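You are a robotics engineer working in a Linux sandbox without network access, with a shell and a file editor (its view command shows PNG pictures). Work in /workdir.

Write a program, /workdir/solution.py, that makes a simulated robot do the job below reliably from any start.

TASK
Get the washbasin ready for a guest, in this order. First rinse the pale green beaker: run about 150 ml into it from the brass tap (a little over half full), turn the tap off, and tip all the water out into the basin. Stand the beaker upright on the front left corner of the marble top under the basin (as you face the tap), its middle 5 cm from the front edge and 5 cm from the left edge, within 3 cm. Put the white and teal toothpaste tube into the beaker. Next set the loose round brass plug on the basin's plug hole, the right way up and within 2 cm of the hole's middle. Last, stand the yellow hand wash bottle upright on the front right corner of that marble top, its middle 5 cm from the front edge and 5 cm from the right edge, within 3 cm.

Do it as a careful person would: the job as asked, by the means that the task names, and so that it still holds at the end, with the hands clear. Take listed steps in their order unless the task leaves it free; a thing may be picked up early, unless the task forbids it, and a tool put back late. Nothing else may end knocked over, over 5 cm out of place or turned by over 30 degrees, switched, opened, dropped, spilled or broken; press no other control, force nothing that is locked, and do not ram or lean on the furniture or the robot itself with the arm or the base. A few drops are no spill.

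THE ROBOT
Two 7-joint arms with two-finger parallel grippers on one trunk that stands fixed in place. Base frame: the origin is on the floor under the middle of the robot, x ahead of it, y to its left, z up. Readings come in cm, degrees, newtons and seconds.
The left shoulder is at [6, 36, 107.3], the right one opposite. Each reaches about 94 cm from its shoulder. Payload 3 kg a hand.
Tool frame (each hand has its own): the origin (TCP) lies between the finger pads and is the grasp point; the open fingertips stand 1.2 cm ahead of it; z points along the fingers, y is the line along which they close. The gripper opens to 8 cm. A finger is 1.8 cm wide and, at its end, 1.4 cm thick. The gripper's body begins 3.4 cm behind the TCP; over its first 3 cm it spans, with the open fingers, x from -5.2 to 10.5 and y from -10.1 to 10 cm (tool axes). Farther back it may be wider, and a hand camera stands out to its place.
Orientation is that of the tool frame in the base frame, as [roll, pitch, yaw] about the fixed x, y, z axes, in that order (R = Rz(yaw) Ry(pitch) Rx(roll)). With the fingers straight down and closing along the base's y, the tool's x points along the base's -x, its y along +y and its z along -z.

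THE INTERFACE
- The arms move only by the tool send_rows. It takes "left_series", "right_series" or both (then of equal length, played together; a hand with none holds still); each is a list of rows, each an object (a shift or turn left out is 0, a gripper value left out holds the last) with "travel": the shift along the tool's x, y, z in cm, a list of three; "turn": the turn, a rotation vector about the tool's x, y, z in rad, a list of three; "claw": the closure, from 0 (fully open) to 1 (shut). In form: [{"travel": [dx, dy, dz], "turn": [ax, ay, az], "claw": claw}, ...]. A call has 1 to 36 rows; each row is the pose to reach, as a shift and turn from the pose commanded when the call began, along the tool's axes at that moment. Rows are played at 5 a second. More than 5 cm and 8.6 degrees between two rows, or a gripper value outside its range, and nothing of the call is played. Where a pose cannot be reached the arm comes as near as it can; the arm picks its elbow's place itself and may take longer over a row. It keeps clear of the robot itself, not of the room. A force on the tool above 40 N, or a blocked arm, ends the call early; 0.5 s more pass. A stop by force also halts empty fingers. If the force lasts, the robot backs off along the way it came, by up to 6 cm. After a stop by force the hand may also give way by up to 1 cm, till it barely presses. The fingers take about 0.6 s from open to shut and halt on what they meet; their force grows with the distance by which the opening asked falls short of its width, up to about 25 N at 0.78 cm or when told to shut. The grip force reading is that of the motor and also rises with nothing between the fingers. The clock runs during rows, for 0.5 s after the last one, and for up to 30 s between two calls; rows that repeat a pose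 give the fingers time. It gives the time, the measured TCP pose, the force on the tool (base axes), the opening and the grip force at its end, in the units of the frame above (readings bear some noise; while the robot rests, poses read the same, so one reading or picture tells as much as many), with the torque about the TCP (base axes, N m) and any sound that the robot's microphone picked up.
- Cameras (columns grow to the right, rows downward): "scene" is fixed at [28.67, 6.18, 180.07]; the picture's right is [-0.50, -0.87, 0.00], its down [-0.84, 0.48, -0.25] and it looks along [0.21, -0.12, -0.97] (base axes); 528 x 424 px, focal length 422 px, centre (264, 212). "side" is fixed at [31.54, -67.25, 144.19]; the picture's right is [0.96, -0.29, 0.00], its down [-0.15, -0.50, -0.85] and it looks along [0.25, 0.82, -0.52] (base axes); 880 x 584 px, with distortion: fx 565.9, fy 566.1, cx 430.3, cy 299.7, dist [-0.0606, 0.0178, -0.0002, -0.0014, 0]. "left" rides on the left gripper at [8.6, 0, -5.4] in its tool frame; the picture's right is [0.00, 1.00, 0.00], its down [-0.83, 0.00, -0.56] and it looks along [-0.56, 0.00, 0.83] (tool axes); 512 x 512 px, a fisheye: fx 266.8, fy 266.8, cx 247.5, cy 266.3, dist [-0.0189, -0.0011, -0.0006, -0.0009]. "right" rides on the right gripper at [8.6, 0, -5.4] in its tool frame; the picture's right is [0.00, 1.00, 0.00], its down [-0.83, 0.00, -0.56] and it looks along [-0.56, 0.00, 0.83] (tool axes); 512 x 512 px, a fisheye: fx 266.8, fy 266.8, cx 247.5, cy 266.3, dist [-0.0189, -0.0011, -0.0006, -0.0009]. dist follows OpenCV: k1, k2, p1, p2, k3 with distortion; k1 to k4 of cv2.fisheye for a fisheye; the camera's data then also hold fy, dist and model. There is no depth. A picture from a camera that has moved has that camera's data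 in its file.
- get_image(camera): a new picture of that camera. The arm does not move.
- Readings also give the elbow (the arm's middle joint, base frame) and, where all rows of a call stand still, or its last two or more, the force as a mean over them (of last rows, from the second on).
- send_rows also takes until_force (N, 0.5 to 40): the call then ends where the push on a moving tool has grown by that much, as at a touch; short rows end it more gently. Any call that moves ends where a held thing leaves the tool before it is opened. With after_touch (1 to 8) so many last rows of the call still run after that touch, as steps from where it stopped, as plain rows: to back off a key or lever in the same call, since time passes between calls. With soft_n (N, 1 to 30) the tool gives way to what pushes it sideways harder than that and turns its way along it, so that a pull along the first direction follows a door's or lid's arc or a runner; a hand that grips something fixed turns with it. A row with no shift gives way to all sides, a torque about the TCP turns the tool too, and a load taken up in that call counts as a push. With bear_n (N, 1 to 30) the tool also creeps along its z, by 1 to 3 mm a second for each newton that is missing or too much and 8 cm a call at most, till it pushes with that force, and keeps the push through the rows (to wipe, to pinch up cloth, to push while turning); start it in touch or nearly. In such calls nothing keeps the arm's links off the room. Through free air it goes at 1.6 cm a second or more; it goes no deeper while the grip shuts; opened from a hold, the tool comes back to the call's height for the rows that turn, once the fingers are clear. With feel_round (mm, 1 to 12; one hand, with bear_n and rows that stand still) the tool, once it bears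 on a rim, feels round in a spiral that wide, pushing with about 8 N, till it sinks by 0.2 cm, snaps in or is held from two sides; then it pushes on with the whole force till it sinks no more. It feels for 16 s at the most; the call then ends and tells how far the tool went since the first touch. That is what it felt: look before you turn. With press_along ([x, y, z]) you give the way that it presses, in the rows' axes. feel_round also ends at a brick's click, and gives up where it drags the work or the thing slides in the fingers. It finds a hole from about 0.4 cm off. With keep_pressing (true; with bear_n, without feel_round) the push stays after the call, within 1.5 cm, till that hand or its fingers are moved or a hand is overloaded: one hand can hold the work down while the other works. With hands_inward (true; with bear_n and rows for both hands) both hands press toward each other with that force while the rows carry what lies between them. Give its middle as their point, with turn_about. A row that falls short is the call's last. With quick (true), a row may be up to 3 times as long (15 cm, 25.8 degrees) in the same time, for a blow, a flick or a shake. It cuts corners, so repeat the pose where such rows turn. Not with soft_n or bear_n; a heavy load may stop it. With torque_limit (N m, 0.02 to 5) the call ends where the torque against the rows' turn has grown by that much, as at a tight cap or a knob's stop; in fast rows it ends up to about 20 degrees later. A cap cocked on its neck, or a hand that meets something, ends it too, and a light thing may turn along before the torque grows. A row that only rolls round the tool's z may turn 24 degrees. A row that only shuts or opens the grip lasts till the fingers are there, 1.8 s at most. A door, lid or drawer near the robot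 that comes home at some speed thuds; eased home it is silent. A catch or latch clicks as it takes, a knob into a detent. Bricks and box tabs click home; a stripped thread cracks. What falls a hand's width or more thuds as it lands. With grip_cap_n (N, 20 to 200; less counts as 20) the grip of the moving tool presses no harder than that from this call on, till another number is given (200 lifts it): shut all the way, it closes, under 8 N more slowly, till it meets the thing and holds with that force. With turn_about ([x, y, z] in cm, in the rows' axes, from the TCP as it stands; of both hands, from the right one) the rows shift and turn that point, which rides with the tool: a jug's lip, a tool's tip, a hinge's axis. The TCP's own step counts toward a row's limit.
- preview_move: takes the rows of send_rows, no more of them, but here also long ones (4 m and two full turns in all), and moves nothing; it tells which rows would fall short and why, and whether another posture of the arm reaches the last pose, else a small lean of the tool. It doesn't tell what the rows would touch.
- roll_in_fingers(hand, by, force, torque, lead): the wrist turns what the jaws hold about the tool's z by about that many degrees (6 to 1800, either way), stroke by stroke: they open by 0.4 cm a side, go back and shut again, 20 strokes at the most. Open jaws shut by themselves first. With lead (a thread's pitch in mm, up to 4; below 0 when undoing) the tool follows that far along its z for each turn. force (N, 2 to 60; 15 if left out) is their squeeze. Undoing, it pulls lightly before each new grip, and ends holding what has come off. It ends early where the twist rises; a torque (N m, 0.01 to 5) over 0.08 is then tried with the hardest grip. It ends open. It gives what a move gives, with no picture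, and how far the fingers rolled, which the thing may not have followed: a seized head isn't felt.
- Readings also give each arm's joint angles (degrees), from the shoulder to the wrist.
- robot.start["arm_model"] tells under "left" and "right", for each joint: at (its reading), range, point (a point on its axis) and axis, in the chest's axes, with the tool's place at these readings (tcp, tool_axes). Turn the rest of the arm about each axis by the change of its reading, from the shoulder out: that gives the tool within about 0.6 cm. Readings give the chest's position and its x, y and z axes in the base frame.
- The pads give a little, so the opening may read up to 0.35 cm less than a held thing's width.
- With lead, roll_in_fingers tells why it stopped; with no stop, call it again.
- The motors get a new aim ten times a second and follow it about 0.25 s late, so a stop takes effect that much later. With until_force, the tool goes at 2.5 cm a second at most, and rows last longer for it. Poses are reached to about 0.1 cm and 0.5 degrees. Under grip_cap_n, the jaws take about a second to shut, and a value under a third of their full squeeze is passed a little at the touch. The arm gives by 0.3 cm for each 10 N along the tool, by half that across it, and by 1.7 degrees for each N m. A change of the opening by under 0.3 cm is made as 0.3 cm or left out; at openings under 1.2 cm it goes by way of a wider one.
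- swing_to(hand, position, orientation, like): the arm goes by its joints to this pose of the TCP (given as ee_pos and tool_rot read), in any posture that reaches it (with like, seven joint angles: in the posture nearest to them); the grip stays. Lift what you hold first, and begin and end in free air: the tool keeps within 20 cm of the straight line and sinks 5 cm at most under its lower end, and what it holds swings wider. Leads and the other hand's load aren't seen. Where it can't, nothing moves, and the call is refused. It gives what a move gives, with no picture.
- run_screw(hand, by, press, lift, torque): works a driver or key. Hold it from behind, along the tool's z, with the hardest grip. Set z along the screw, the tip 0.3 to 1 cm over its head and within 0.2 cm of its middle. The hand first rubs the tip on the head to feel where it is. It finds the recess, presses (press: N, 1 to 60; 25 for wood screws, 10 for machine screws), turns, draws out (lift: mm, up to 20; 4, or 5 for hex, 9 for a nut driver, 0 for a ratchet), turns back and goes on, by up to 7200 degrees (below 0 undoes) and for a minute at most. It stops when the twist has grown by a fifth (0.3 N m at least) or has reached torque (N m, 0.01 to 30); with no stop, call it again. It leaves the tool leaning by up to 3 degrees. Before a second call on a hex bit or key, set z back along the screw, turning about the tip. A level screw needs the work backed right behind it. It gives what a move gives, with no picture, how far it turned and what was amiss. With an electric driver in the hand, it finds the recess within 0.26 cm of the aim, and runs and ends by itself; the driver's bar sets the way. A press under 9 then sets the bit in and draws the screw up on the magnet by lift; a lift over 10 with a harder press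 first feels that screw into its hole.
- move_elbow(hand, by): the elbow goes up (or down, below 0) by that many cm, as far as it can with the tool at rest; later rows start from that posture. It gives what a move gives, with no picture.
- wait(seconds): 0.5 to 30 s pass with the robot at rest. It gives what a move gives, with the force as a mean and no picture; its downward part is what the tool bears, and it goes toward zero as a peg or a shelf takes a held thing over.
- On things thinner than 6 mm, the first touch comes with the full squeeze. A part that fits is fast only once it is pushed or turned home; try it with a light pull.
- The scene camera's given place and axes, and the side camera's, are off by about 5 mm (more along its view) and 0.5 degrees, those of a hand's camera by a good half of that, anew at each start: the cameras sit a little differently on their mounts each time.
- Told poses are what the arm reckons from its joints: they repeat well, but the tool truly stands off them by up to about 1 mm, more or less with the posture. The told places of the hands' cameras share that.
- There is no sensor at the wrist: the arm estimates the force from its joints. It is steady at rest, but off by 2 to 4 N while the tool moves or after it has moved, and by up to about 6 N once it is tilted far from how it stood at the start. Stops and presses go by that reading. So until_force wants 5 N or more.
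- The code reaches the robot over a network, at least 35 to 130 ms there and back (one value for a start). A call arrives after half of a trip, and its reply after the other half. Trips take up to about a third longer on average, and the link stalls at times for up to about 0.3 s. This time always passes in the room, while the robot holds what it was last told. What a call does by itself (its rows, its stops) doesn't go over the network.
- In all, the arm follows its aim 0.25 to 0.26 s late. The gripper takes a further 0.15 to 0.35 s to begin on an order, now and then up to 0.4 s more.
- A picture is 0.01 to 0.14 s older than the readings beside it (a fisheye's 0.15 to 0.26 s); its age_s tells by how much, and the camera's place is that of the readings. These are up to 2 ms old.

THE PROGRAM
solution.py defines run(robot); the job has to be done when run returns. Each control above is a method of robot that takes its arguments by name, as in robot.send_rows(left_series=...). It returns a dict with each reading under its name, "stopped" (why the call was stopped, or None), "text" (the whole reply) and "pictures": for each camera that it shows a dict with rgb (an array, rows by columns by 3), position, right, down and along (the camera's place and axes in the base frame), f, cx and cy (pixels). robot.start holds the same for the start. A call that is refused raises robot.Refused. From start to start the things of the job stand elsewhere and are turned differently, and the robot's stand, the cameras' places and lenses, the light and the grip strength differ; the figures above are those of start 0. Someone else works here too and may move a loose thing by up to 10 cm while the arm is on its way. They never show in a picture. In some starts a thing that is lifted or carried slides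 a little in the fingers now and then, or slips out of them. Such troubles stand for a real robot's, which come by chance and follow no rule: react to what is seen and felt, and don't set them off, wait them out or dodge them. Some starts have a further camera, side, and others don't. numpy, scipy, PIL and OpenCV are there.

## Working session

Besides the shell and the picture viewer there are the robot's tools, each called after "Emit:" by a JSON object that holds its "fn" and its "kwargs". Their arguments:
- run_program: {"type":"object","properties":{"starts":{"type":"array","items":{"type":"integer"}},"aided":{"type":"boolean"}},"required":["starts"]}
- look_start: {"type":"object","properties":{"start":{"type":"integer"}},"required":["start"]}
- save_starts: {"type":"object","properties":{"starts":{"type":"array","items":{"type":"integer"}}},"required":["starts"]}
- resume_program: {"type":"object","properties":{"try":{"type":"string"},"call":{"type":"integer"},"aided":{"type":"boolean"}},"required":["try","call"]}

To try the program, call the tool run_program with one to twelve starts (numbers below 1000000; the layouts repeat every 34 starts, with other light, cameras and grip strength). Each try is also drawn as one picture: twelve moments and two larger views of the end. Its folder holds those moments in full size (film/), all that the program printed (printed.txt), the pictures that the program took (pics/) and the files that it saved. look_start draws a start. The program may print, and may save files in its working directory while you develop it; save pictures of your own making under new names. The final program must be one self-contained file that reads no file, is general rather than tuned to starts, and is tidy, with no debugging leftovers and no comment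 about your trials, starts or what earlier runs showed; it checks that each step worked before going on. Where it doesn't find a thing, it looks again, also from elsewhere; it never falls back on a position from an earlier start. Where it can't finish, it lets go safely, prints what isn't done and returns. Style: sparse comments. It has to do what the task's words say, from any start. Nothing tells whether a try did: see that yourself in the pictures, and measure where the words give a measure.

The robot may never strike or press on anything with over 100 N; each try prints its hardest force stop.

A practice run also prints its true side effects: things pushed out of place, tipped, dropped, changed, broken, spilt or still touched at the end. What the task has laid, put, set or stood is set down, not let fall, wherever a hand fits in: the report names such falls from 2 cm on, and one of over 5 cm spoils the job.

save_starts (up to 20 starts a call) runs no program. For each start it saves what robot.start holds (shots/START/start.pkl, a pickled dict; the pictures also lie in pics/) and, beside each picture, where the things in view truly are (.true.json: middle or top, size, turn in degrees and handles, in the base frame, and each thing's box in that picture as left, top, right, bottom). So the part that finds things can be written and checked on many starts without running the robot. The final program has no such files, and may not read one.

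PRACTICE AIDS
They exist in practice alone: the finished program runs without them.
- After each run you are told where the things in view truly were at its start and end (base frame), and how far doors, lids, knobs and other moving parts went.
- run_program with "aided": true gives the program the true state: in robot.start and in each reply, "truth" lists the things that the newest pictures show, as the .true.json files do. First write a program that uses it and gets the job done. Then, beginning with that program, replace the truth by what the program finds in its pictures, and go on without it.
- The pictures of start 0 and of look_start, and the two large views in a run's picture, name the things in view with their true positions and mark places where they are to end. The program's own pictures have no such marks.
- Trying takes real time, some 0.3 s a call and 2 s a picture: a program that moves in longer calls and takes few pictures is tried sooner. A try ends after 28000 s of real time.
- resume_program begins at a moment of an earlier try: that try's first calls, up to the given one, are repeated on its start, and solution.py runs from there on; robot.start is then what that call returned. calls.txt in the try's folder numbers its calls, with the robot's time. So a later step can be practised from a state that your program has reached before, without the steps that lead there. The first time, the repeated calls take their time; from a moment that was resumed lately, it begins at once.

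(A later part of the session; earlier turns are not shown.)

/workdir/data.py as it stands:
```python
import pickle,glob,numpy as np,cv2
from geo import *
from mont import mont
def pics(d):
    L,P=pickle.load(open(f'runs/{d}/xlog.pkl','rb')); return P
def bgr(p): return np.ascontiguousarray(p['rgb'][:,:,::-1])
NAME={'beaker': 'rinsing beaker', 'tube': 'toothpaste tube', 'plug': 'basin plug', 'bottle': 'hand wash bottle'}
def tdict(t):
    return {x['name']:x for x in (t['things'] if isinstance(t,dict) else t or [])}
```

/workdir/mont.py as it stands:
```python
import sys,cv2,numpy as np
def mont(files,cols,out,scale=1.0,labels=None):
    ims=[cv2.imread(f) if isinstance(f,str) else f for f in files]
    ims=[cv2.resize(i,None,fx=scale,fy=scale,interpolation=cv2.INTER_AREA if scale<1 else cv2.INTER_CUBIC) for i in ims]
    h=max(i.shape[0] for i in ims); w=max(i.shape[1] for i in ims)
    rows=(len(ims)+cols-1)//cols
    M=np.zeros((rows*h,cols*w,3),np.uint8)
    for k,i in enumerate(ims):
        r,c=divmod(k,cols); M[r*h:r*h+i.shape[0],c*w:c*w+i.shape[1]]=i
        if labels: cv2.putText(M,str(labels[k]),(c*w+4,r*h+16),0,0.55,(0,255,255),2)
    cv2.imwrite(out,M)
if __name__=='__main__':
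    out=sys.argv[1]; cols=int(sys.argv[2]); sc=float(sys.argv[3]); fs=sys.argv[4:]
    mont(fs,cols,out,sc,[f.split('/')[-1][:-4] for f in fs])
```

```bash
cd /workdir && grep -v '^#' runs/014_start118/log.txt | cut -c1-170 | head -60; echo; grep -v '^#' runs/014_start128/log.txt | grep -A12 -B6 Trouble | cut -c1-170; cat > pv.py <<'EOF'
import sys
from data import *
# pv.py run:i,j run:k ... [cols] [scale]
ims=[];lab=[]
args=[a for a in sys.argv[1:] if ':' in a]; rest=[a for a in sys.argv[1:] if ':' not in a]
for a in args:
    d,ii=a.split(':'); d=glob.glob('runs/%s'%d.replace('/','_start'))[0][5:]; P=pics(d)
    for i in ii.split(','): ims.append(bgr(P[int(i)][2])); lab.append('%s/%s %s'%(d[9:],i,P[int(i)][5][1:3]))
mont(ims,int(rest[0]) if rest else 3,'v/a.png',float(rest[1]) if len(rest)>1 else 1,lab)
EOF
```

```text
  plan right cost 0.70 t 0.3 [(0, 20, 0.1)]
  plan right cost 0.69 t 0.5 [(-60, 20, 0.1)]
  plan left cost 0.61 t 0.5 [(-120, 20, 0.1)]
   calibrated 0.8636551806990816 [60.69 24.66  0.  ] 45.13834809631417
   any beaker 5 ev1.53 s3.54 [-10.9  18.7  76.6] lean 0 err [-0.1  0.   0. ] true tilt 0
   any bottle 5 ev1.78 s3.71 [ 12.  -18.6  76.6] lean 0 err [0.  0.1 0. ] true tilt 0
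   any plug 5 ev1.48 s3.00 [ -6.5 -20.5  76.6] lean 0 err [-0.1  0.   0. ] true tilt 0
   any tube 5 ev1.13 s3.32 [-16.4 -19.4  76.6] lean 0 err [0.  0.1 0. ] true tilt 0
  plan right cost 19.86 t 21.0 [(165, 72, 1.5), (165, 72, 0.0), (-180, 72, 1.0), (165, 72, 0.2), (165, 72, 0.0), (165, 72, 0.0)]
  plan right cost 11.44 t 17.5 [(163, 72, 1.5), (163, 72, 0.0), (178, 72, 1.0), (163, 72, 0.2), (163, 72, 0.0), (163, 72, 0.0)]
  plan right cost 15.37 t 12.2 [(155, 72, 1.5), (155, 72, 0.0), (-175, 72, 0.9), (170, 72, 1.2), (155, 72, 0.2), (155, 72, 0.0)]
  plan left cost 10.08 t 1.0 [(-30, 20, 0.5), (-30, 20, 0.0), (-30, 20, 0.0)]
  plan right cost 4.71 t 0.8 [(-45, 20, 0.5), (-45, 20, 0.0), (-45, 20, 0.0)]
   any beaker 1 ev0.49 s0.96 [-10.8  18.7  76.6] lean 0 err [0. 0. 0.] true tilt 0
   last fit beaker ev0.50 s0.96 [-10.8  18.7  76.6] lean 0 err [0. 0. 0.] true tilt 0 pic 9
  plan right cost 3.99 t 0.1 [(-45, 20, 0.5), (-45, 20, 0.0), (-45, 20, 0.0)]
   any beaker 1 ev0.43 s0.92 [-10.9  18.7  76.6] lean 0 err [-0.1  0.   0. ] true tilt 0
   last fit beaker ev0.43 s0.92 [-10.9  18.7  76.6] lean 0 err [-0.1  0.   0. ] true tilt 0 pic 10
  plan right cost 3.69 t 0.3 [(-45, 20, 0.5), (-45, 20, 0.0), (-45, 20, 0.0)]
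   held beaker [-10.9  18.7  76.6] lean 0 err [-0.1  0.   0. ] true tilt 0 0.0 ev0.36 s0.86 ev0.40 s0.87 pic 11
  plan right cost 1.73 t 0.2 [(-45, 20, 0.0), (-45, 20, 0.0)]
   held beaker [-15.3  16.7  78.1] lean 1 err [ 0. -0.  0.] true tilt 0 0.2 ev0.35 s0.86 ev0.42 s0.86 pic 12
   any beaker 1 ev0.47 s0.91 [-15.2  16.6  76.6] lean 0 err [-0.  0.  0.] true tilt 0
   last fit beaker ev0.47 s0.91 [-15.2  16.6  76.6] lean 0 err [-0.  0.  0.] true tilt 0 pic 13
  plan right cost 11.22 t 10.3 [(163, 72, 1.5), (163, 72, 0.0), (178, 72, 1.1), (163, 72, 0.2), (163, 72, 0.0), (163, 72, 0.0)]
Trouble: the right arm stopped: fell short
  plan right cost 11.63 t 9.5 [(163, 72, 1.5), (163, 72, 0.0), (178, 72, 1.1), (163, 72, 0.2), (163, 72, 0.0), (163, 72, 0.0)]
  plan right cost 11.63 t 9.0 [(163, 72, 1.5), (163, 72, 0.0), (178, 72, 1.1), (163, 72, 0.2), (163, 72, 0.0), (163, 72, 0.0)]
   any beaker 1 ev0.53 s0.96 [-15.3  16.7  76.6] lean 0 err [-0.1  0.1  0. ] true tilt 0
   last fit beaker ev0.53 s0.96 [-15.3  16.7  76.6] lean 0 err [-0.1  0.1  0. ] true tilt 0 pic 14
  plan right cost 10.77 t 5.7 [(163, 72, 1.5), (163, 72, 0.0), (178, 72, 1.1), (163, 72, 0.2), (163, 72, 0.0), (163, 72, 0.0)]
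   any beaker 1 ev0.50 s0.90 [-15.3  16.7  76.6] lean 0 err [-0.1  0.1  0. ] true tilt 0
   last fit beaker ev0.50 s0.90 [-15.3  16.7  76.6] lean 0 err [-0.1  0.1  0. ] true tilt 0 pic 15
  plan right cost 10.60 t 5.8 [(163, 72, 1.5), (163, 72, 0.0), (178, 72, 1.1), (163, 72, 0.2), (163, 72, 0.0), (163, 72, 0.0)]
   held beaker [-15.3  16.7  76.6] lean 0 err [-0.1  0.1  0. ] true tilt 0 0.0 ev0.40 s0.73 ev0.39 s0.74 pic 16
  plan right cost 8.94 t 6.0 [(162, 72, 0.0), (177, 72, 1.1), (162, 72, 0.2), (162, 72, 0.0), (162, 72, 0.0)]
   held beaker [-15.3  16.5  93.7] lean 0 err [-0.1  0.1  0. ] true tilt 0 0.0 ev0.40 s0.73 ev0.42 s0.73 pic 17
  plan right cost 8.98 t 4.1 [(177, 72, 1.1), (162, 72, 0.2), (162, 72, 0.0), (162, 72, 0.0)]
   held beaker [ 2.2 -1.5 90.5] lean 1 err [-0.1  0.2  0. ] true tilt 0 0.2 ev0.26 s0.72 ev0.38 s0.73 pic 18
  plan left cost 4.72 t 0.2 [(-35, 55, 0.0)]
   lever [ 0.02 -0.17 -0.1 ]
FILLED 14.6 150
  plan right cost 2.91 t 2.6 [(163, 73, 0.2), (163, 73, 0.0), (163, 73, 0.0)]
   held beaker [-7.2 -2.  89.2] lean 0 err [-0.2  0.2 -0.1] true tilt 1 0.0 ev0.36 s0.73 ev0.37 s0.73 pic 20
  plan right cost 0.22 t 0.3 [(163, 73, 0.0), (163, 73, 0.0)]
   held beaker [-16.2  17.9  79.6] lean 0 err [-0.1  0.3 -0. ] true tilt 1 0.0 ev0.38 s0.73 ev0.40 s0.74 pic 21
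   any beaker 1 ev0.36 s0.78 [-16.   17.8  76.6] lean 0 err [-0.   0.2  0. ] true tilt 0
   last fit beaker ev0.36 s0.78 [-16.   17.8  76.6] lean 0 err [-0.   0.2  0. ] true tilt 0 pic 22
  plan right cost 0.82 t 1.8 [(-1, 0, 0.0), (-1, 0, 0.0), (-1, 0, 0.0), (-46, 0, 0.0)]
   any tube 1 ev0.20 s0.64 [-16.4 -19.4  76.6] lean 0 err [-0.  0.  0.] true tilt 0
   last fit tube ev0.20 s0.64 [-16.4 -19.4  76.6] lean 0 err [0. 0. 0.] true tilt 0 pic 23
  plan right cost 0.29 t 1.0 [(-1, 0, 0.0), (-1, 0, 0.0), (-1, 0, 0.0), (-46, 0, 0.0)]
   any tube 1 ev0.24 s0.68 [-16.4 -19.4  76.6] lean 0 err [0.1 0.1 0. ] true tilt 0
   last fit tube ev0.24 s0.68 [-16.3 -19.4  76.6] lean 0 err [0.1 0.1 0. ] true tilt 0 pic 24
  plan right cost 0.28 t 1.1 [(-1, 0, 0.0), (-1, 0, 0.0), (-1, 0, 0.0), (-46, 0, 0.0)]
   held tube [-16.3 -19.4  76.6] lean 0 err [ 0.1  0.1 -0.1] true tilt 0 0.0 ev0.24 s0.67 ev0.26 s0.67 pic 25
  plan right cost 0.28 t 1.1 [(-1, 0, 0.0), (-1, 0, 0.0), (-46, 0, 0.0)]
   held tube [-14.5 -16.3  93.7] lean 0 err [0.  0.1 0. ] true tilt 0 0.0 ev0.22 s0.66 ev0.23 s0.68 pic 26
  plan right cost 0.18 t 0.6 [(-2, 0, 0.0), (-47, 0, 0.0)]
   held tube [-16.   17.8  88.1] lean 0 err [0.1 0.1 0.1] true tilt 0 0.0 ev0.24 s0.65 ev0.24 s0.68 pic 27

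  plan right cost 0.30 t 1.2 [(87, 0, 0.0), (87, 0, 0.0), (42, 0, 0.0)]
   held tube [-14.5 -16.3  93.7] lean 0 err [-0.  -0.2  0. ] true tilt 0 0.0 ev0.18 s0.67 ev0.23 s0.66 pic 21
  plan right cost 0.25 t 0.7 [(87, 0, 0.0), (42, 0, 0.0)]
   held tube [-16.1  17.9  88.1] lean 0 err [ 0.1 -0.   0. ] true tilt 0 0.0 ev0.21 s0.65 ev0.26 s0.68 pic 22
   any tube 1 ev0.19 s0.83 [-8.2 22.3 76.6] lean 0 err [ 8.   4.4 -0.5] true tilt 0
   last fit tube ev0.18 s0.45 [-16.2  17.7  77.1] lean 1 err [ 0.  -0.1  0. ] true tilt 0 pic 23
Trouble: the tube is not where it was
  plan right cost 0.45 t 0.5 [(0, 20, 0.1)]
   any tube 2 ev0.14 s0.39 [-15.4  18.2  77.1] lean 4 err [ 0.4 -0.   0. ] true tilt 0
  plan right cost 0.66 t 0.5 [(-60, 20, 0.1)]
   any tube 4 ev0.28 s0.84 [-16.   17.8  76.6] lean 0 err [ 0.1 -0.1 -0.5] true tilt 0
  plan left cost 1.24 t 0.6 [(-120, 0, 0.7)]
   any tube 5 ev0.47 s1.66 [-16.1  17.9  76.6] lean 0 err [ 0.1 -0.  -0.5] true tilt 0
  plan right cost 5.21 t 2.1 [(42, 34, 0.0), (42, 34, 0.0), (42, 22, 1.2), (42, 22, 0.0)]
   any plug 1 ev0.55 s1.00 [ -6.6 -20.3  76.6] lean 0 err [ 0. -0.  0.] true tilt 0
   last fit plug ev0.55 s1.00 [ -6.6 -20.3  76.6] lean 0 err [ 0. -0.  0.] true tilt 0 pic 33
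  plan right cost 4.20 t 1.2 [(42, 34, 0.0), (42, 34, 0.0), (42, 22, 1.2), (42, 22, 0.0)]
   any plug 1 ev0.57 s1.00 [ -6.5 -20.3  76.6] lean 0 err [ 0.1 -0.   0. ] true tilt 0
   last fit plug ev0.56 s1.00 [ -6.6 -20.3  76.6] lean 0 err [ 0.1 -0.   0. ] true tilt 0 pic 34
```

```bash
cd /workdir && ls && wc -l src/*.py && cat build.sh && cat src/a_model.py
```

```text
__pycache__
bak
build.sh
data.py
dbg.py
ev.py
fitik.py
geo.py
gfit.py
kin.py
mock.py
mont.py
pics
pv.py
runs
shots
solution.py
src
start0
surv.py
sw.py
t1.py
t10.py
t11.py
t12.py
t13.py
t14.py
t15.py
t16.py
t17.py
t18.py
t19.py
t2.py
t20.py
t21.py
t22.py
t3.py
t4.py
t5.py
t6.py
t7.py
t8.py
t9.py
tab.py
v
xlib.py
  277 src/a_model.py
  327 src/b_arm.py
  437 src/c_eyes.py
  206 src/c_eyes1.py
   33 src/c_world.py
  199 src/d_task.py
  309 src/e_job.py
   44 src/x_aided.py
   77 src/x_debug.py
 1909 total
#!/bin/bash
# build.sh aided|debug|final
cd /workdir/src
case $1 in
aided) cat a_model.py b_arm.py c_world.py x_aided.py d_task.py e_job.py x_debug.py;;
debug) cat a_model.py b_arm.py c_world.py c_eyes.py d_task.py e_job.py x_debug.py;;
final) cat a_model.py b_arm.py c_world.py c_eyes.py d_task.py e_job.py;;
esac > ${2:-/workdir/solution.py}
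import time
from dataclasses import dataclass, field

import cv2
import numpy as np
from scipy import ndimage
from scipy.optimize import least_squares
from scipy.spatial.distance import cdist
from scipy.spatial.transform import Rotation
from scipy.stats import theilslopes

# Lengths are in cm. The work is planned in the vanity frame: origin on the floor under the
# plug hole, x toward the wall with the tap, y to the left as one faces the tap, z up.
TOP_Z = 76.6
FRONT_X, WALL_X = -21.2, 19.6
RIGHT_Y, LEFT_Y = -23.85, 22.85
RIM_R, RIM_Z = 17.8, 91.2
HOLE_Z = 78.7
OUTLET = np.array([2.9, -1.5, 105.3])
SPOUT = np.array([[19.6, -1.5, 112.2], [7.9, -1.5, 112.2], [5.4, -1.5, 111.5],
                  [3.6, -1.5, 109.7], [2.9, -1.5, 107.2], [2.9, -1.5, 106.2]])
LEVER_PIVOT = np.array([15.6, 7.9, 111.4])
BASIN_PROFILE = np.array([[0, 76.6], [12.5, 76.6], [15.5, 78.2], [16.9, 80.8], [17.35, 84], [17.8, 91.2],
                          [16.6, 91.2], [16.2, 85], [14.8, 82], [12, 80.2], [8, 79.3], [3.4, 78.7], [0, 78.7]])
CAMERA_MOUNT = np.array([8.6, 0, -5.4])
X, Y, Z = np.eye(3)


def unit(v):
    v = np.asarray(v, float)
    return v / (np.linalg.norm(v, axis=-1, keepdims=True) + 1e-12)


def rot(axis, angle):
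    x, y, z = unit(axis)
    k = np.array([[0, -z, y], [z, 0, -x], [-y, x, 0]])
    angle = np.asarray(angle, float)[..., None, None]
    return np.eye(3) + np.sin(angle) * k + (1 - np.cos(angle)) * (k @ k)


def rotd(axis, degrees):
    return rot(axis, np.radians(degrees))


def apply(R, v):
    return np.einsum('...ij,...j->...i', R, v)


def rotvec(R):
    return Rotation.from_matrix(R).as_rotvec()


def flat(v):
    return v * [1, 1, 0]


def heading(degrees):
    return rotd(Z, degrees) @ X


def bearing(v):
    return np.degrees(np.arctan2(v[1], v[0]))


def wrap(degrees):
    return (degrees + 180) % 360 - 180


def tool_axes(head, tilt, roll=0):
    """Fingers tilted from straight down toward a heading; unrolled, the camera is underneath."""
    return rotd(Z, head) @ rotd(Y, 180 - tilt) @ rotd(Z, roll)


def segment_distance(P, a, b):
    a, b = np.asarray(a, float), np.asarray(b, float)
    t = np.clip((P - a) @ (b - a) / ((b - a) @ (b - a) + 1e-12), 0, 1)
    d = P - a - t[..., None] * (b - a)
    return np.sqrt(np.einsum('...i,...i', d, d))


def box_distance(P, lo, hi):
    x, y, z = (np.maximum(lo[i] - P[..., i], P[..., i] - hi[i]) for i in range(3))
    outside = np.sqrt(np.maximum(x, 0) ** 2 + np.maximum(y, 0) ** 2 + np.maximum(z, 0) ** 2)
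    return outside + np.minimum(np.maximum(np.maximum(x, y), z), 0)


def basin_field():
    outline = np.vstack([BASIN_PROFILE[:-1], BASIN_PROFILE[-2:0:-1] * [-1, 1]])
    solid = np.zeros((700, 800), np.uint8)
    cv2.fillPoly(solid, [np.round((outline - [0, 55]) * 10).astype(np.int32)], 1)
    return (ndimage.distance_transform_edt(1 - solid) - ndimage.distance_transform_edt(solid)) / 10


BASIN_FIELD = basin_field()


def basin_distance(P):
    at = [(P[..., 2] - 55) * 10, np.hypot(P[..., 0], P[..., 1]) * 10]
    return ndimage.map_coordinates(BASIN_FIELD, at, order=1, mode='nearest')


def top_distance(P):
    return box_distance(P, (FRONT_X, RIGHT_Y, 20), (WALL_X, LEFT_Y, TOP_Z))


def spout_distance(P):
    return np.min([segment_distance(P, a, b) for a, b in zip(SPOUT, SPOUT[1:])], axis=0) - 1.2


def lever_distance(P):
    return segment_distance(P, LEVER_PIVOT, LEVER_PIVOT - 7.5 * Z) - 0.6


def room_distance(P):
    """Distance from points to the fixed furniture, without the marble top and the tap's lever."""
    d = [WALL_X - P[..., 0], 95 - P[..., 1], basin_distance(P), spout_distance(P),
         box_distance(P, (12.5, -25, 127), (30, 23, 220)),  # mirror
         box_distance(P, (18, -200, 122.5), (30, 200, 126.5)),  # ledge
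         box_distance(P, (9, -80, 40), (30, -37, 83.5)),  # towel rail
         box_distance(P, (-42, -200, 0), (30, -78, 105)),  # next cabinet
         segment_distance(P, (1, 73.5, 0), (1, 73.5, 116)) - 15,  # vase with twigs
         segment_distance(P, (16, 7.9, 112.2), (22, 7.9, 112.2)) - 2.8]  # knob
    return np.min(d, axis=0)


def hand_spheres(side, gap):
    """Spheres (x, y, z, radius) that cover a gripper, in its tool frame."""
    s = [(0, f * (gap / 2 + y), z, r) for f in (-1, 1)
         for y, z, r in ((0.7, 0.45, 0.85), (0.8, -0.7, 0.95), (1.4, -1.9, 1.05), (1.6, -3, 1.05))]
    s += [(0, y, -5.3, 2.0) for y in np.linspace(-8.3, 8.3, 9)]
    s += [(0, y, -8.0, 2.9) for y in np.linspace(-7.3, 7.3, 7)]
    s += [(-3.7, 0, -7.2, 1.9), (-3.7, 0, -9.2, 1.9)]
    s += [(9.1, 0, -6.4, 2.0), (6.5, 0, -7.6, 1.2), (4.3, 0, -8.5, 1.2)]
    s += [(x, -side * y, -12.3, 2.2) for x in (-1.5, 1.5) for y in (4.5, 7.5)]
    s += [(0, 0, -13, 4.6)]
    return np.array(s, float)


# Rings (height, half width, half thickness) that outline each loose thing.
SHAPES = {
    'beaker': [(0, 3.25, 3.25), (0.5, 3.5, 3.5), (8.8, 3.55, 3.55)],
    'tube': [(0, 1.65, 1.65), (2.5, 1.8, 1.8), (16.5, 2.8, 0.1)],
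    'plug': [(0, 2.2, 2.2), (0.8, 2.7, 2.7), (1.2, 2.7, 2.7), (3.0, 0.9, 0.9)],
    'bottle': [(0, 2.3, 2.3), (0.4, 2.4, 2.4), (13, 2.4, 2.4), (17.1, 1.25, 1.25)],
}


@dataclass
class Thing:
    """A loose thing: the middle of its foot and its axes."""
    name: str
    p: np.ndarray
    R: np.ndarray = field(default_factory=lambda: np.eye(3))

    @property
    def height(self):
        return SHAPES[self.name][-1][0]

    @property
    def radius(self):
        return max(ring[1] for ring in SHAPES[self.name])

    @property
    def lean(self):
        return np.degrees(np.arccos(np.clip(self.R[2, 2], -1, 1)))

    def at(self, height):
        return self.p + height * self.R[:, 2]

    def skin(self, around=10, pitch=2.0):
        z, a, b = np.array(SHAPES[self.name]).T
        levels = np.union1d(z, np.arange(pitch, z[-1], pitch))[:, None]
        t = np.linspace(0, 2 * np.pi, around, endpoint=False)
        rings = np.stack([np.interp(levels, z, a) * np.cos(t), np.interp(levels, z, b) * np.sin(t), levels + 0 * t], -1)
        return self.p + rings.reshape(-1, 3) @ self.R.T

    def distance(self, P):
        z, a, _ = np.array(SHAPES[self.name]).T
        local = (P - self.p) @ self.R
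        beside = np.hypot(local[..., 0], local[..., 1]) - np.interp(local[..., 2], z, a)
        beyond = np.maximum(-local[..., 2], local[..., 2] - z[-1])
        return np.hypot(np.maximum(beside, 0), np.maximum(beyond, 0)) + np.minimum(np.maximum(beside, beyond), 0)

    def seen_from(self, p, R):
        return Thing(self.name, (self.p - p) @ R, R.T @ self.R)

    def carried_to(self, p, R):
        return Thing(self.name, p + R @ self.p, R @ self.R)


def offset(a, b):
    return max(np.linalg.norm(a.at(h) - b.at(h)) for h in (0, a.height))


class Kinematics:
    """Forward and closed-form inverse kinematics of one arm, in the robot's base frame."""

    # link, x, y, z, radius: from the shoulder, with the right arm stretched upward
    LINK_SPHERES = np.array([
        (1, 0, 0, 8, 8), (1, 0, 0, 16, 6.5), (2, 2, 0, 24, 7), (2, 8.25, -5, 31.6, 7), (3, 8.25, 5, 31.6, 7),
        (3, 2, 0, 39, 7), (4, 0, 0, 46, 6.2), (4, 0, 2, 53, 6.2), (4, 0, 7, 59, 4.6), (4, 0, 8.5, 64, 4.2),
        (4, 0, 7, 70, 6), (5, 0, 0, 70, 5.5), (5, -5, 0, 69, 5), (5, -8.8, 0, 66, 4.8), (5, -8.8, 0, 72, 5)])

    def __init__(self, model, chest):
        self.limits = np.radians(model['range'])
        self.axis, self.point = unit(model['axis']), np.array(model['point']) + chest
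        R, t = self.frames(-np.radians(model['at']))
        self.axis, self.point = np.round(apply(R, self.axis)), apply(R, self.point) + t
        self.tcp = R[6] @ (np.array(model['tcp']) + chest) + t[6]
        self.side = self.axis[0, 2]
        self.shoulder = self.point[0]

    def frames(self, q):
        R, t, Rs, ts = np.eye(3), np.zeros(3), [], []
        for i in range(7):
            turn = rot(self.axis[i], q[..., i])
            t = t + apply(R, self.point[i] - turn @ self.point[i])
            R = R @ turn
            Rs.append(R)
            ts.append(t)
        return np.stack(Rs, -3), np.stack(ts, -2)

    def pose(self, q):
        R, t = self.frames(q)
        return R[..., 6, :, :] @ self.tcp + t[..., 6, :], R[..., 6, :, :]

    def links(self, q):
        R, t = self.frames(q)
        s = self.LINK_SPHERES
        link = s[:, 0].astype(int)
        return apply(R[..., link, :, :], s[:, 1:4] * [1, self.side, 1] + self.shoulder) + t[..., link, :], s[:, 4]

    def slack(self, q):
        return np.minimum(q - self.limits[:, 0], self.limits[:, 1] - q).min(-1)

    def trace(self, q, P, R):
        """Joint angles with which the controller follows paths (path, step, ...) from postures q."""
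        course, sound = [], np.ones(len(q), bool)
        for i in range(P.shape[1]):
            before = q
            for _ in range(2):
                F, t = self.frames(q)
                axis, p = apply(F, self.axis), F[:, 6] @ self.tcp + t[:, 6]
                J = np.concatenate([np.cross(axis, p[:, None] - apply(F, self.point) - t) / 100, axis], -1)
                miss = np.concatenate([(P[:, i] - p) / 100, np.cross(F[:, 6], R[:, i], axis=1).sum(2) / 2], -1)
                q = q + (J @ np.linalg.solve(J.transpose(0, 2, 1) @ J + 1e-5 * np.eye(6), miss[..., None]))[..., 0]
            sound &= (np.abs(miss).max(1) < 0.01) & (np.abs(q - before).max(1) < 0.3)
            course.append(q)
        return np.stack(course, 1), sound

    def postures(self, p, R, step=3.0):
        """Joint angles that reach a pose, sampled over the last joint."""
        upper, fore = self.point[3] - self.shoulder, self.point[4] - self.point[3]
        q7 = np.arange(*self.limits[6], np.radians(step))
        R6 = R @ rot(self.axis[6], -q7)
        offset = self.tcp - self.point[4]
        wrist = p - R[:, 2] * offset[2] - R6[:, :, 0] * offset[0] - self.shoulder
        lu, lf = np.linalg.norm(upper), np.linalg.norm(fore)
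        found = []
        with np.errstate(invalid='ignore'):
            q4 = (np.arctan2(upper[0], upper[2]) - np.arctan2(fore[0], fore[2])
                  + np.arccos(((wrist ** 2).sum(1) - lu ** 2 - lf ** 2) / (2 * lu * lf)))
            u = -apply(rot(Y, -q4), upper) - fore
            v = -apply(R6.transpose(0, 2, 1), wrist)
            for flip in (1, -1):
                q6 = flip * np.arccos(u[:, 2] / np.hypot(v[:, 0], v[:, 2])) - np.arctan2(v[:, 0], v[:, 2])
                m = apply(rot(Y, q6), v)
                q5 = np.arctan2(u[:, 1], u[:, 0]) - np.arctan2(m[:, 1], m[:, 0])
                R3 = R6 @ rot(Y, -q6) @ rot(Z, -q5) @ rot(Y, -q4)
                for lean in (1, -1):
                    q1 = np.arctan2(lean * R3[:, 1, 2], lean * R3[:, 0, 2])
                    q3 = np.arctan2(lean * R3[:, 2, 1], -lean * R3[:, 2, 0])
                    q2 = lean * np.arccos(R3[:, 2, 2])
                    found.append(np.stack([self.side * q1, q2, self.side * q3, q4, self.side * q5, q6, q7], 1))
            q = np.concatenate(found)
            q = (q - self.limits[:, 0]) % (2 * np.pi) + self.limits[:, 0]
            return q[self.slack(q) > 0]
```

```bash
cd /workdir && cat src/b_arm.py src/c_world.py
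```

```text
JOINT_WEIGHTS = np.array([1.5, 1.5, 1.2, 1.2, 0.7, 0.7, 0.5])
LEAST_LEAN = np.radians(-52)  # of the upper arm; farther back, swing_to may pick other postures


class Trouble(Exception):
    """A step went wrong and has to be looked at and tried again."""


class Halted(Trouble):
    """A motion ended before its goal."""


class Refusal(Halted):
    """The robot refused a call."""


@dataclass
class Path:
    """Tool poses joined by straight lines, with what the hand holds (in its frame) or goes to take."""
    poses: list
    gap: float = 8.0
    load: Thing = None
    target: str = None
    cost: float = 0.0
    hold: Thing = None
    beside: list = None  # plans of the other arm, one of which has to stay possible at the path's end

    def samples(self, start):
        P, R = [start[0][None]], [start[1][None]]
        for (p0, R0), (p1, R1) in zip([start] + self.poses, self.poses):
            turn = rotvec(R0.T @ R1)
            n = int(max(np.linalg.norm(p1 - p0) / 1.5, np.degrees(np.linalg.norm(turn)) / 4)) + 1
            t = np.arange(1, n + 1)[:, None] / n
            P.append(p0 + t * (p1 - p0))
            R.append(R0 @ Rotation.from_rotvec(t * turn).as_matrix())
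        return np.concatenate(P), np.concatenate(R)


@dataclass
class Plan:
    first: np.ndarray
    last: np.ndarray
    paths: list
    cost: float


def shortfall(value, least, ample):
    """Cost of a margin: none when it is ample, infinite below the least."""
    lack = np.maximum(ample - value, 0) / (ample - least)
    return np.where(lack > 1, np.inf, lack ** 2 + lack ** 8)


class Arm:
    """One arm: its readings, its collision-checked plans and its motions, in the vanity frame."""

    def __init__(self, name, world):
        self.name, self.world = name, world
        start = world.robot.start
        self.kin = Kinematics(start['arm_model'][name], np.array(start['chest position']))
        self.other = None
        self.hold = self.rest = None
        self.shunned, self.trail = [], []

    def read(self, key):
        return self.world.readings[f'{self.name}_{key}']

    @property
    def q(self):
        return np.radians(self.read('joint angles'))

    @property
    def gap(self):
        return self.read('finger_gap')

    @property
    def base_pose(self):
        return np.array(self.read('ee_pos')), Rotation.from_euler('xyz', self.read('tool_rot'), degrees=True).as_matrix()

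    @property
    def pose(self):
        p, R = self.base_pose
        return self.world.from_base(p), self.world.axes.T @ R

    def hand(self, p, R, gap):
        s = hand_spheres(self.kin.side, gap)
        return p[..., None, :] + apply(R[..., None, :, :], s[:, :3]), s[:, 3]

    def body(self, q):
        """A few spheres around the whole arm, in the base frame."""
        links, radii = self.kin.links(q)
        p, R = self.kin.pose(q)
        ends = p[..., None, :] + apply(R[..., None, :, :], np.array([[0, 0, -3], [0, -7, -7], [0, 7, -7], [8, 0, -6], [0, 0, -13]]))
        foot = self.kin.shoulder - np.outer([0, 11, 22], Z) + 0 * links[..., :3, :]
        return np.concatenate([links, ends, foot], -2), np.r_[radii, 6, 5, 5, 3, 6, 9, 9, 9]

    def limb(self, q):
        """Closer spheres around the arm from the elbow outward."""
        links, radii = self.kin.links(q)
        hand, hand_radii = self.hand(*self.kin.pose(q), 8)
        return np.concatenate([links[..., 2:, :], hand[..., 8::2, :]], -2), np.r_[radii[2:], hand_radii[8::2]]

    def crowding(self, q, plans):
        """What the cheapest of some plans of the other arm costs while this one stands in postures q."""
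        (C, r), (D, s) = self.body(q), self.other.limb(np.array([(plan.first, plan.last) for plan in plans]))
        gaps = cdist(C.reshape(-1, 3), D.reshape(-1, 3)).reshape(len(q), len(r), len(plans), 2, len(s)) - s
        gaps = (gaps.min((3, 4)) - r[:, None]).min(1)
        return (3 * shortfall(gaps, 1.3, 8) + [plan.cost - plans[0].cost for plan in plans]).min(1)

    def robot_margin(self, q):
        """Clearance of the forearm and hand from the rest of the robot."""
        (links, radii), (C, r) = self.kin.links(q), self.limb(q)
        d = np.minimum(box_distance(C, (-22, -51, 0), (17.5, 51, 74)), segment_distance(C, (-16, 0, 74), (-16, 0, 160)) - 9)
        for centre, radius in zip(*self.other.body(self.other.q)):
            d = np.minimum(d, segment_distance(C, centre, centre) - radius)
        far, far_radii = C[..., 8:, :], r[8:]
        own = segment_distance(far, self.kin.shoulder, self.kin.shoulder - 30 * Z) - 8
        for i in range(2):
            own = np.minimum(own, np.linalg.norm(far - links[..., i:i + 1, :], axis=-1) - radii[i])
        return np.minimum((d - r).min(-1), (own - far_radii).min(-1))

    def link_margin(self, q):
        links, radii = self.kin.links(q)
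        return (self.world.distance(self.world.from_base(links), self.hold and self.hold.name) - radii).min(-1)

    def margin(self, q):
        p, R = self.kin.pose(q)
        hand, radii = self.hand(p, R, self.gap)
        in_room = np.minimum((self.world.distance(self.world.from_base(hand)) - radii).min(-1), self.link_margin(q))
        return np.minimum(in_room, self.robot_margin(q))

    def path_cost(self, path, P, R):
        hand, radii = self.hand(P, R, path.gap)
        touched = path.target, path.load and path.load.name
        above = top_distance(hand) - radii
        around = self.world.distance(hand, *touched, top=False) - radii
        cost = path.cost + 3 * shortfall(around.min(), 0.2, 2.5) + 2 * shortfall(above.min(), 0.2, 1.5)
        if path.load:
            skin = P[:, None] + apply(R[:, None], path.load.skin())
            free = self.world.distance(skin, *touched, top=False).min(1)
            cost += 2 * shortfall(free.min() - min(free[0], free[-1], 1.0), -0.35, 0)
        return float(cost)

    def course_cost(self, Q):
        Q = Q[:, ::-2]
        slack = np.degrees(self.kin.slack(Q)).min(1)
        elbow = self.kin.links(Q)[0][..., 3:5, 2].mean(-1).min(1) - self.kin.shoulder[2]
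        return (4 * shortfall(slack, 1, 22) + 4 * shortfall(np.degrees(Q[..., 3]).min(1), 29, 55)
                + 3 * shortfall(-np.degrees(Q[..., 3]).max(1), -168, -158)
                + 4 * shortfall(self.link_margin(Q).min(1), 0.3, 6) + 4 * shortfall(self.robot_margin(Q).min(1), 1, 8)
                + shortfall(elbow, -10, 22) + 0.1 * np.abs(np.diff(Q, axis=1)).max(2, initial=0).sum(1))

    def plan(self, stages, anywhere=False):
        best = self.plans(stages, anywhere)[0]
        best.paths = best.paths[-len(stages):]
        return best

    def plans(self, stages, anywhere=False):
        """Beam search through stages, each of which offers paths that go on from the one before.

        With anywhere, the first path may begin in any posture that reaches its first pose.
        """
        beam = [Plan(self.q, self.q, [Path([self.pose], hold=self.hold)], 0.0)]
        for stage in stages:
            offers = []
            for before in {id(plan.paths[-1]): plan.paths[-1] for plan in beam}.values():
                plans = [plan for plan in beam if plan.paths[-1] is before]
                for path in stage(before):
                    P, R = path.samples(path.poses[0] if anywhere else before.poses[-1])
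                    cost = self.path_cost(path, P, R)
                    if np.isfinite(cost):
                        offers.append((plans[0].cost + cost, cost, path, P, R, plans))
            grown = []
            for _, cost, path, P, R, plans in sorted(offers, key=lambda offer: offer[0]):
                P, R = self.world.to_base(P), self.world.axes @ R
                if anywhere:
                    plans = [Plan(q, q, [], np.abs(q - self.q) @ JOINT_WEIGHTS / 6 + 6 * max(0, LEAST_LEAN - q[1]))
                             for q in self.good_postures(P[0], R[0])]
                if plans:
                    Q, sound = self.kin.trace(np.array([plan.last for plan in plans]), P[None], R[None])
                    costs = np.where(sound, cost + self.course_cost(Q), np.inf) + [plan.cost for plan in plans]
                    if path.beside:
                        costs += self.crowding(Q[:, -1], path.beside)
                    grown += [Plan(plans[i].first, Q[i, -1], plans[i].paths + [path], costs[i])
                              for i in np.argsort(costs)[:6] if np.isfinite(costs[i])]
                if len({id(plan.paths[-1]) for plan in grown}) >= (40 if anywhere else 16):
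                    break
            beam, anywhere = sorted(grown, key=lambda plan: plan.cost)[:40], False
            if not beam:
                raise Trouble(f'the {self.name} arm finds no free way')
        return beam

    def good_postures(self, p, R):
        Q = self.kin.postures(p, R)
        if not len(Q):
            return []
        costs = self.course_cost(Q[:, None])
        kept = []
        for i in np.argsort(costs)[:np.isfinite(costs).sum()]:
            if len(kept) < 14 and all(np.abs(Q[i] - q).max() > 0.2 for q in kept + self.shunned):
                kept.append(Q[i])
        return kept

    def route(self, goal):
        """Postures from here to a goal with free straight joint lines between them (two random trees)."""
        ends, rng = np.array([self.q, goal]), np.random.default_rng(0)
        end_margins = self.margin(ends)
        low, high = self.kin.limits[:, 0] + 0.15, self.kin.limits[:, 1] - 0.15
        low[1], high[3] = LEAST_LEAN, np.radians(165)

        def span(a, b):
            return np.linalg.norm((a - b) * JOINT_WEIGHTS, axis=-1)

        def advance(a, b):
            line = np.linspace(a, b, int(span(a, b) / 0.04) + 2)
            away = np.abs(line[:, None] - ends).max(-1)
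            blocked = self.margin(line) < np.minimum((end_margins - 0.4 + 3 * away).min(1), ample)
            return line[max(0, np.argmax(blocked) - 3)] if blocked.any() else b

        def grow(tree, aim):
            chain = tree[np.argmin(span(np.array([chain[-1] for chain in tree]), aim))]
            tree.append(chain + [advance(chain[-1], aim)])
            return tree[-1]

        def shortened_backward(chain):
            nodes = [a + t * (b - a) for a, b in zip(chain, chain[1:]) for t in (0, 0.3, 0.6)]
            chain = chain[-1:]
            while nodes:
                k = next((k for k, q in enumerate(nodes[:-1]) if advance(q, chain[-1]) is chain[-1]), len(nodes) - 1)
                chain, nodes = chain + [nodes[k]], nodes[:k]
            return chain

        known = [goal] + self.trail[::-1]
        for ample, tries in ((4.0, 200), (2.5, 1500)):
            trees = [[ends[0]]], [[ends[1]]]
            for i in range(tries):
                aim = np.clip(ends[0] + rng.uniform() * (goal - ends[0]) + rng.normal(size=7) * rng.uniform(0.1, 1), low, high)
                one = grow(trees[i % 2], known[i // 2] if i < 2 * len(known) else aim)
                two = grow(trees[1 - i % 2], one[-1])
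                if two[-1] is one[-1]:
                    chain = two + one[-2::-1] if i % 2 else one + two[-2::-1]
                    for _ in range(4 if i else 2):
                        chain = shortened_backward(chain)
                    return chain
        self.shunned.append(goal)
        raise Trouble(f'the {self.name} arm finds no free route')

    def travel(self, goal):
        """Go to a posture through free air, routing anew wherever the robot picks another posture on the way."""
        for _ in range(4):
            nodes = self.trail = self.route(goal)
            if all(self.swing(a, b) for a, b in zip(nodes, nodes[1:])):
                return
            if np.abs(self.kin.pose(goal)[0] - self.kin.pose(self.q)[0]).max() < 0.5:
                return
        self.shunned.append(goal)
        raise Halted(f'the {self.name} arm does not reach its posture')

    def swing(self, a, b):
        """Follow a straight joint line in hops so short that the robot adds no detour of its own."""
        P = self.kin.pose(np.linspace(a, b, 20))[0]
        hops = int(max(np.abs(b - a).max() / 0.6, np.linalg.norm(np.diff(P, axis=0), axis=1).sum() / 20)) + 1
        return all(self.hop(q) for q in np.linspace(a, b, hops + 1)[1:])

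    def hop(self, q, splits=2):
        if np.abs(q - self.q).max() < 0.01:
            return True
        p, R = self.kin.pose(q)
        try:
            stopped = self.world.call('swing_to', hand=self.name, position=p.tolist(), like=np.degrees(q).tolist(),
                                      orientation=Rotation.from_matrix(R).as_euler('xyz', degrees=True).tolist())['stopped']
        except Refusal:
            if splits:
                return self.hop((q + self.q) / 2, splits - 1) and self.hop(q, splits - 1)
            stopped = self.move(self.world.from_base(p), self.world.axes.T @ R)
        if stopped:
            raise Halted(f'the {self.name} arm stopped: {stopped}')
        astray = self.q - q
        astray[[0, 2]] = astray[0] + astray[2] * np.cos(q[1]), astray[2] * np.sin(q[1])
        return np.abs(astray).max() < 0.2

    def withdraw(self):
        """Draw the hand out of a tight place along the straight line that stays clearest."""
        p, R = self.pose
        outward = unit(p * [1, 1, 0])
        ways = unit([up * Z - back * R[:, 2] + out * outward
                     for up in (0, 1) for back in (0, 1) for out in (-0.5, 0, 0.5) if up or back])
        P = self.world.to_base(p + np.arange(1, 11)[:, None] * ways[:, None])
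        Q, sound = self.kin.trace(np.tile(self.q, (len(ways), 1)), P, np.tile(self.world.axes @ R, (1, 10, 1, 1)))
        clear = np.minimum(self.margin(Q), 5).sum(1) - 100 * (~sound | (self.kin.slack(Q).min(1) < 0))
        self.move(p + 10 * ways[np.argmax(clear)], R, speed=2.5, until_force=12)

    def rows(self, rows, **options):
        return self.world.call('send_rows', **{f'{self.name}_series': rows}, **options)

    def move(self, p, R, speed=12.0, spin=25.0, start=None, **options):
        """Move the tool straight to a pose, easing in and out; returns why it stopped early, if it did."""
        p0, R0 = start or self.pose
        shift, turn = R0.T @ (p - p0), rotvec(R0.T @ R)
        count = int(5 * max(np.linalg.norm(shift) / speed, np.degrees(np.linalg.norm(turn)) / spin)) + 1
        if count > 33:
            halfway = p0 + R0 @ shift / 2, R0 @ Rotation.from_rotvec(turn / 2).as_matrix()
            return self.move(*halfway, speed, spin, start, **options) or self.move(p, R, speed, spin, **options)
        pace = np.convolve(np.ones(count), np.ones(1 if 'until_force' in options else 3))
        steps = np.cumsum(pace) / pace.sum()
        stopped = self.rows([{'travel': (t * shift).tolist(), 'turn': (t * turn).tolist()} for t in steps], **options)['stopped']
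        if not stopped and np.linalg.norm(self.pose[0] - p) > 1.2:
            return 'fell short'
        return stopped

    def follow(self, poses, **options):
        for p, R in poses:
            if np.linalg.norm(p - self.pose[0]) < 0.15 and np.abs(R - self.pose[1]).max() < 0.01:
                continue
            stopped = self.move(p, R, **options)
            if stopped:
                raise Halted(f'the {self.name} arm stopped: {stopped}')

    def open(self, gap):
        if abs(self.gap - gap) > 0.3:
            self.rows([{'claw': 1 - gap / 8}] * 2)

    def shut(self, width, force=200):
        """Close the fingers on a thing of a known width, meeting it slowly."""
        gaps = np.arange(self.gap - 0.45, width - 0.4, -0.45)
        self.rows([{'claw': 1 - gap / 8} for gap in gaps] + [{'claw': 1}] * 3, grip_cap_n=force)


class World:
    """The link to the robot, the vanity's place in the base frame and the loose things' last known poses."""

    def __init__(self, robot):
        self.robot, self.readings = robot, dict(robot.start)
        self.origin, self.axes = np.zeros(3), np.eye(3)
        self.things = {}

    def call(self, control, **arguments):
        try:
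            reply = getattr(self.robot, control)(**arguments)
        except self.robot.Refused as refusal:
            raise Refusal(f'{control} was refused: {refusal}') from refusal
        self.readings.update(reply)
        return reply

    def from_base(self, P):
        return (P - self.origin) @ self.axes

    def to_base(self, P):
        return self.origin + P @ self.axes.T

    def distance(self, P, *touched, top=True):
        d = [room_distance(P)] + [thing.distance(P) for name, thing in self.things.items() if name not in touched]
        if len(self.things) < len(SHAPES):
            d.append(box_distance(P, (FRONT_X, RIGHT_Y, TOP_Z), (WALL_X, LEFT_Y, TOP_Z + 17.5)))
        if top:
            d.append(top_distance(P))
        if 'lever' not in touched:
            d.append(lever_distance(P))
        return np.min(d, axis=0)
```

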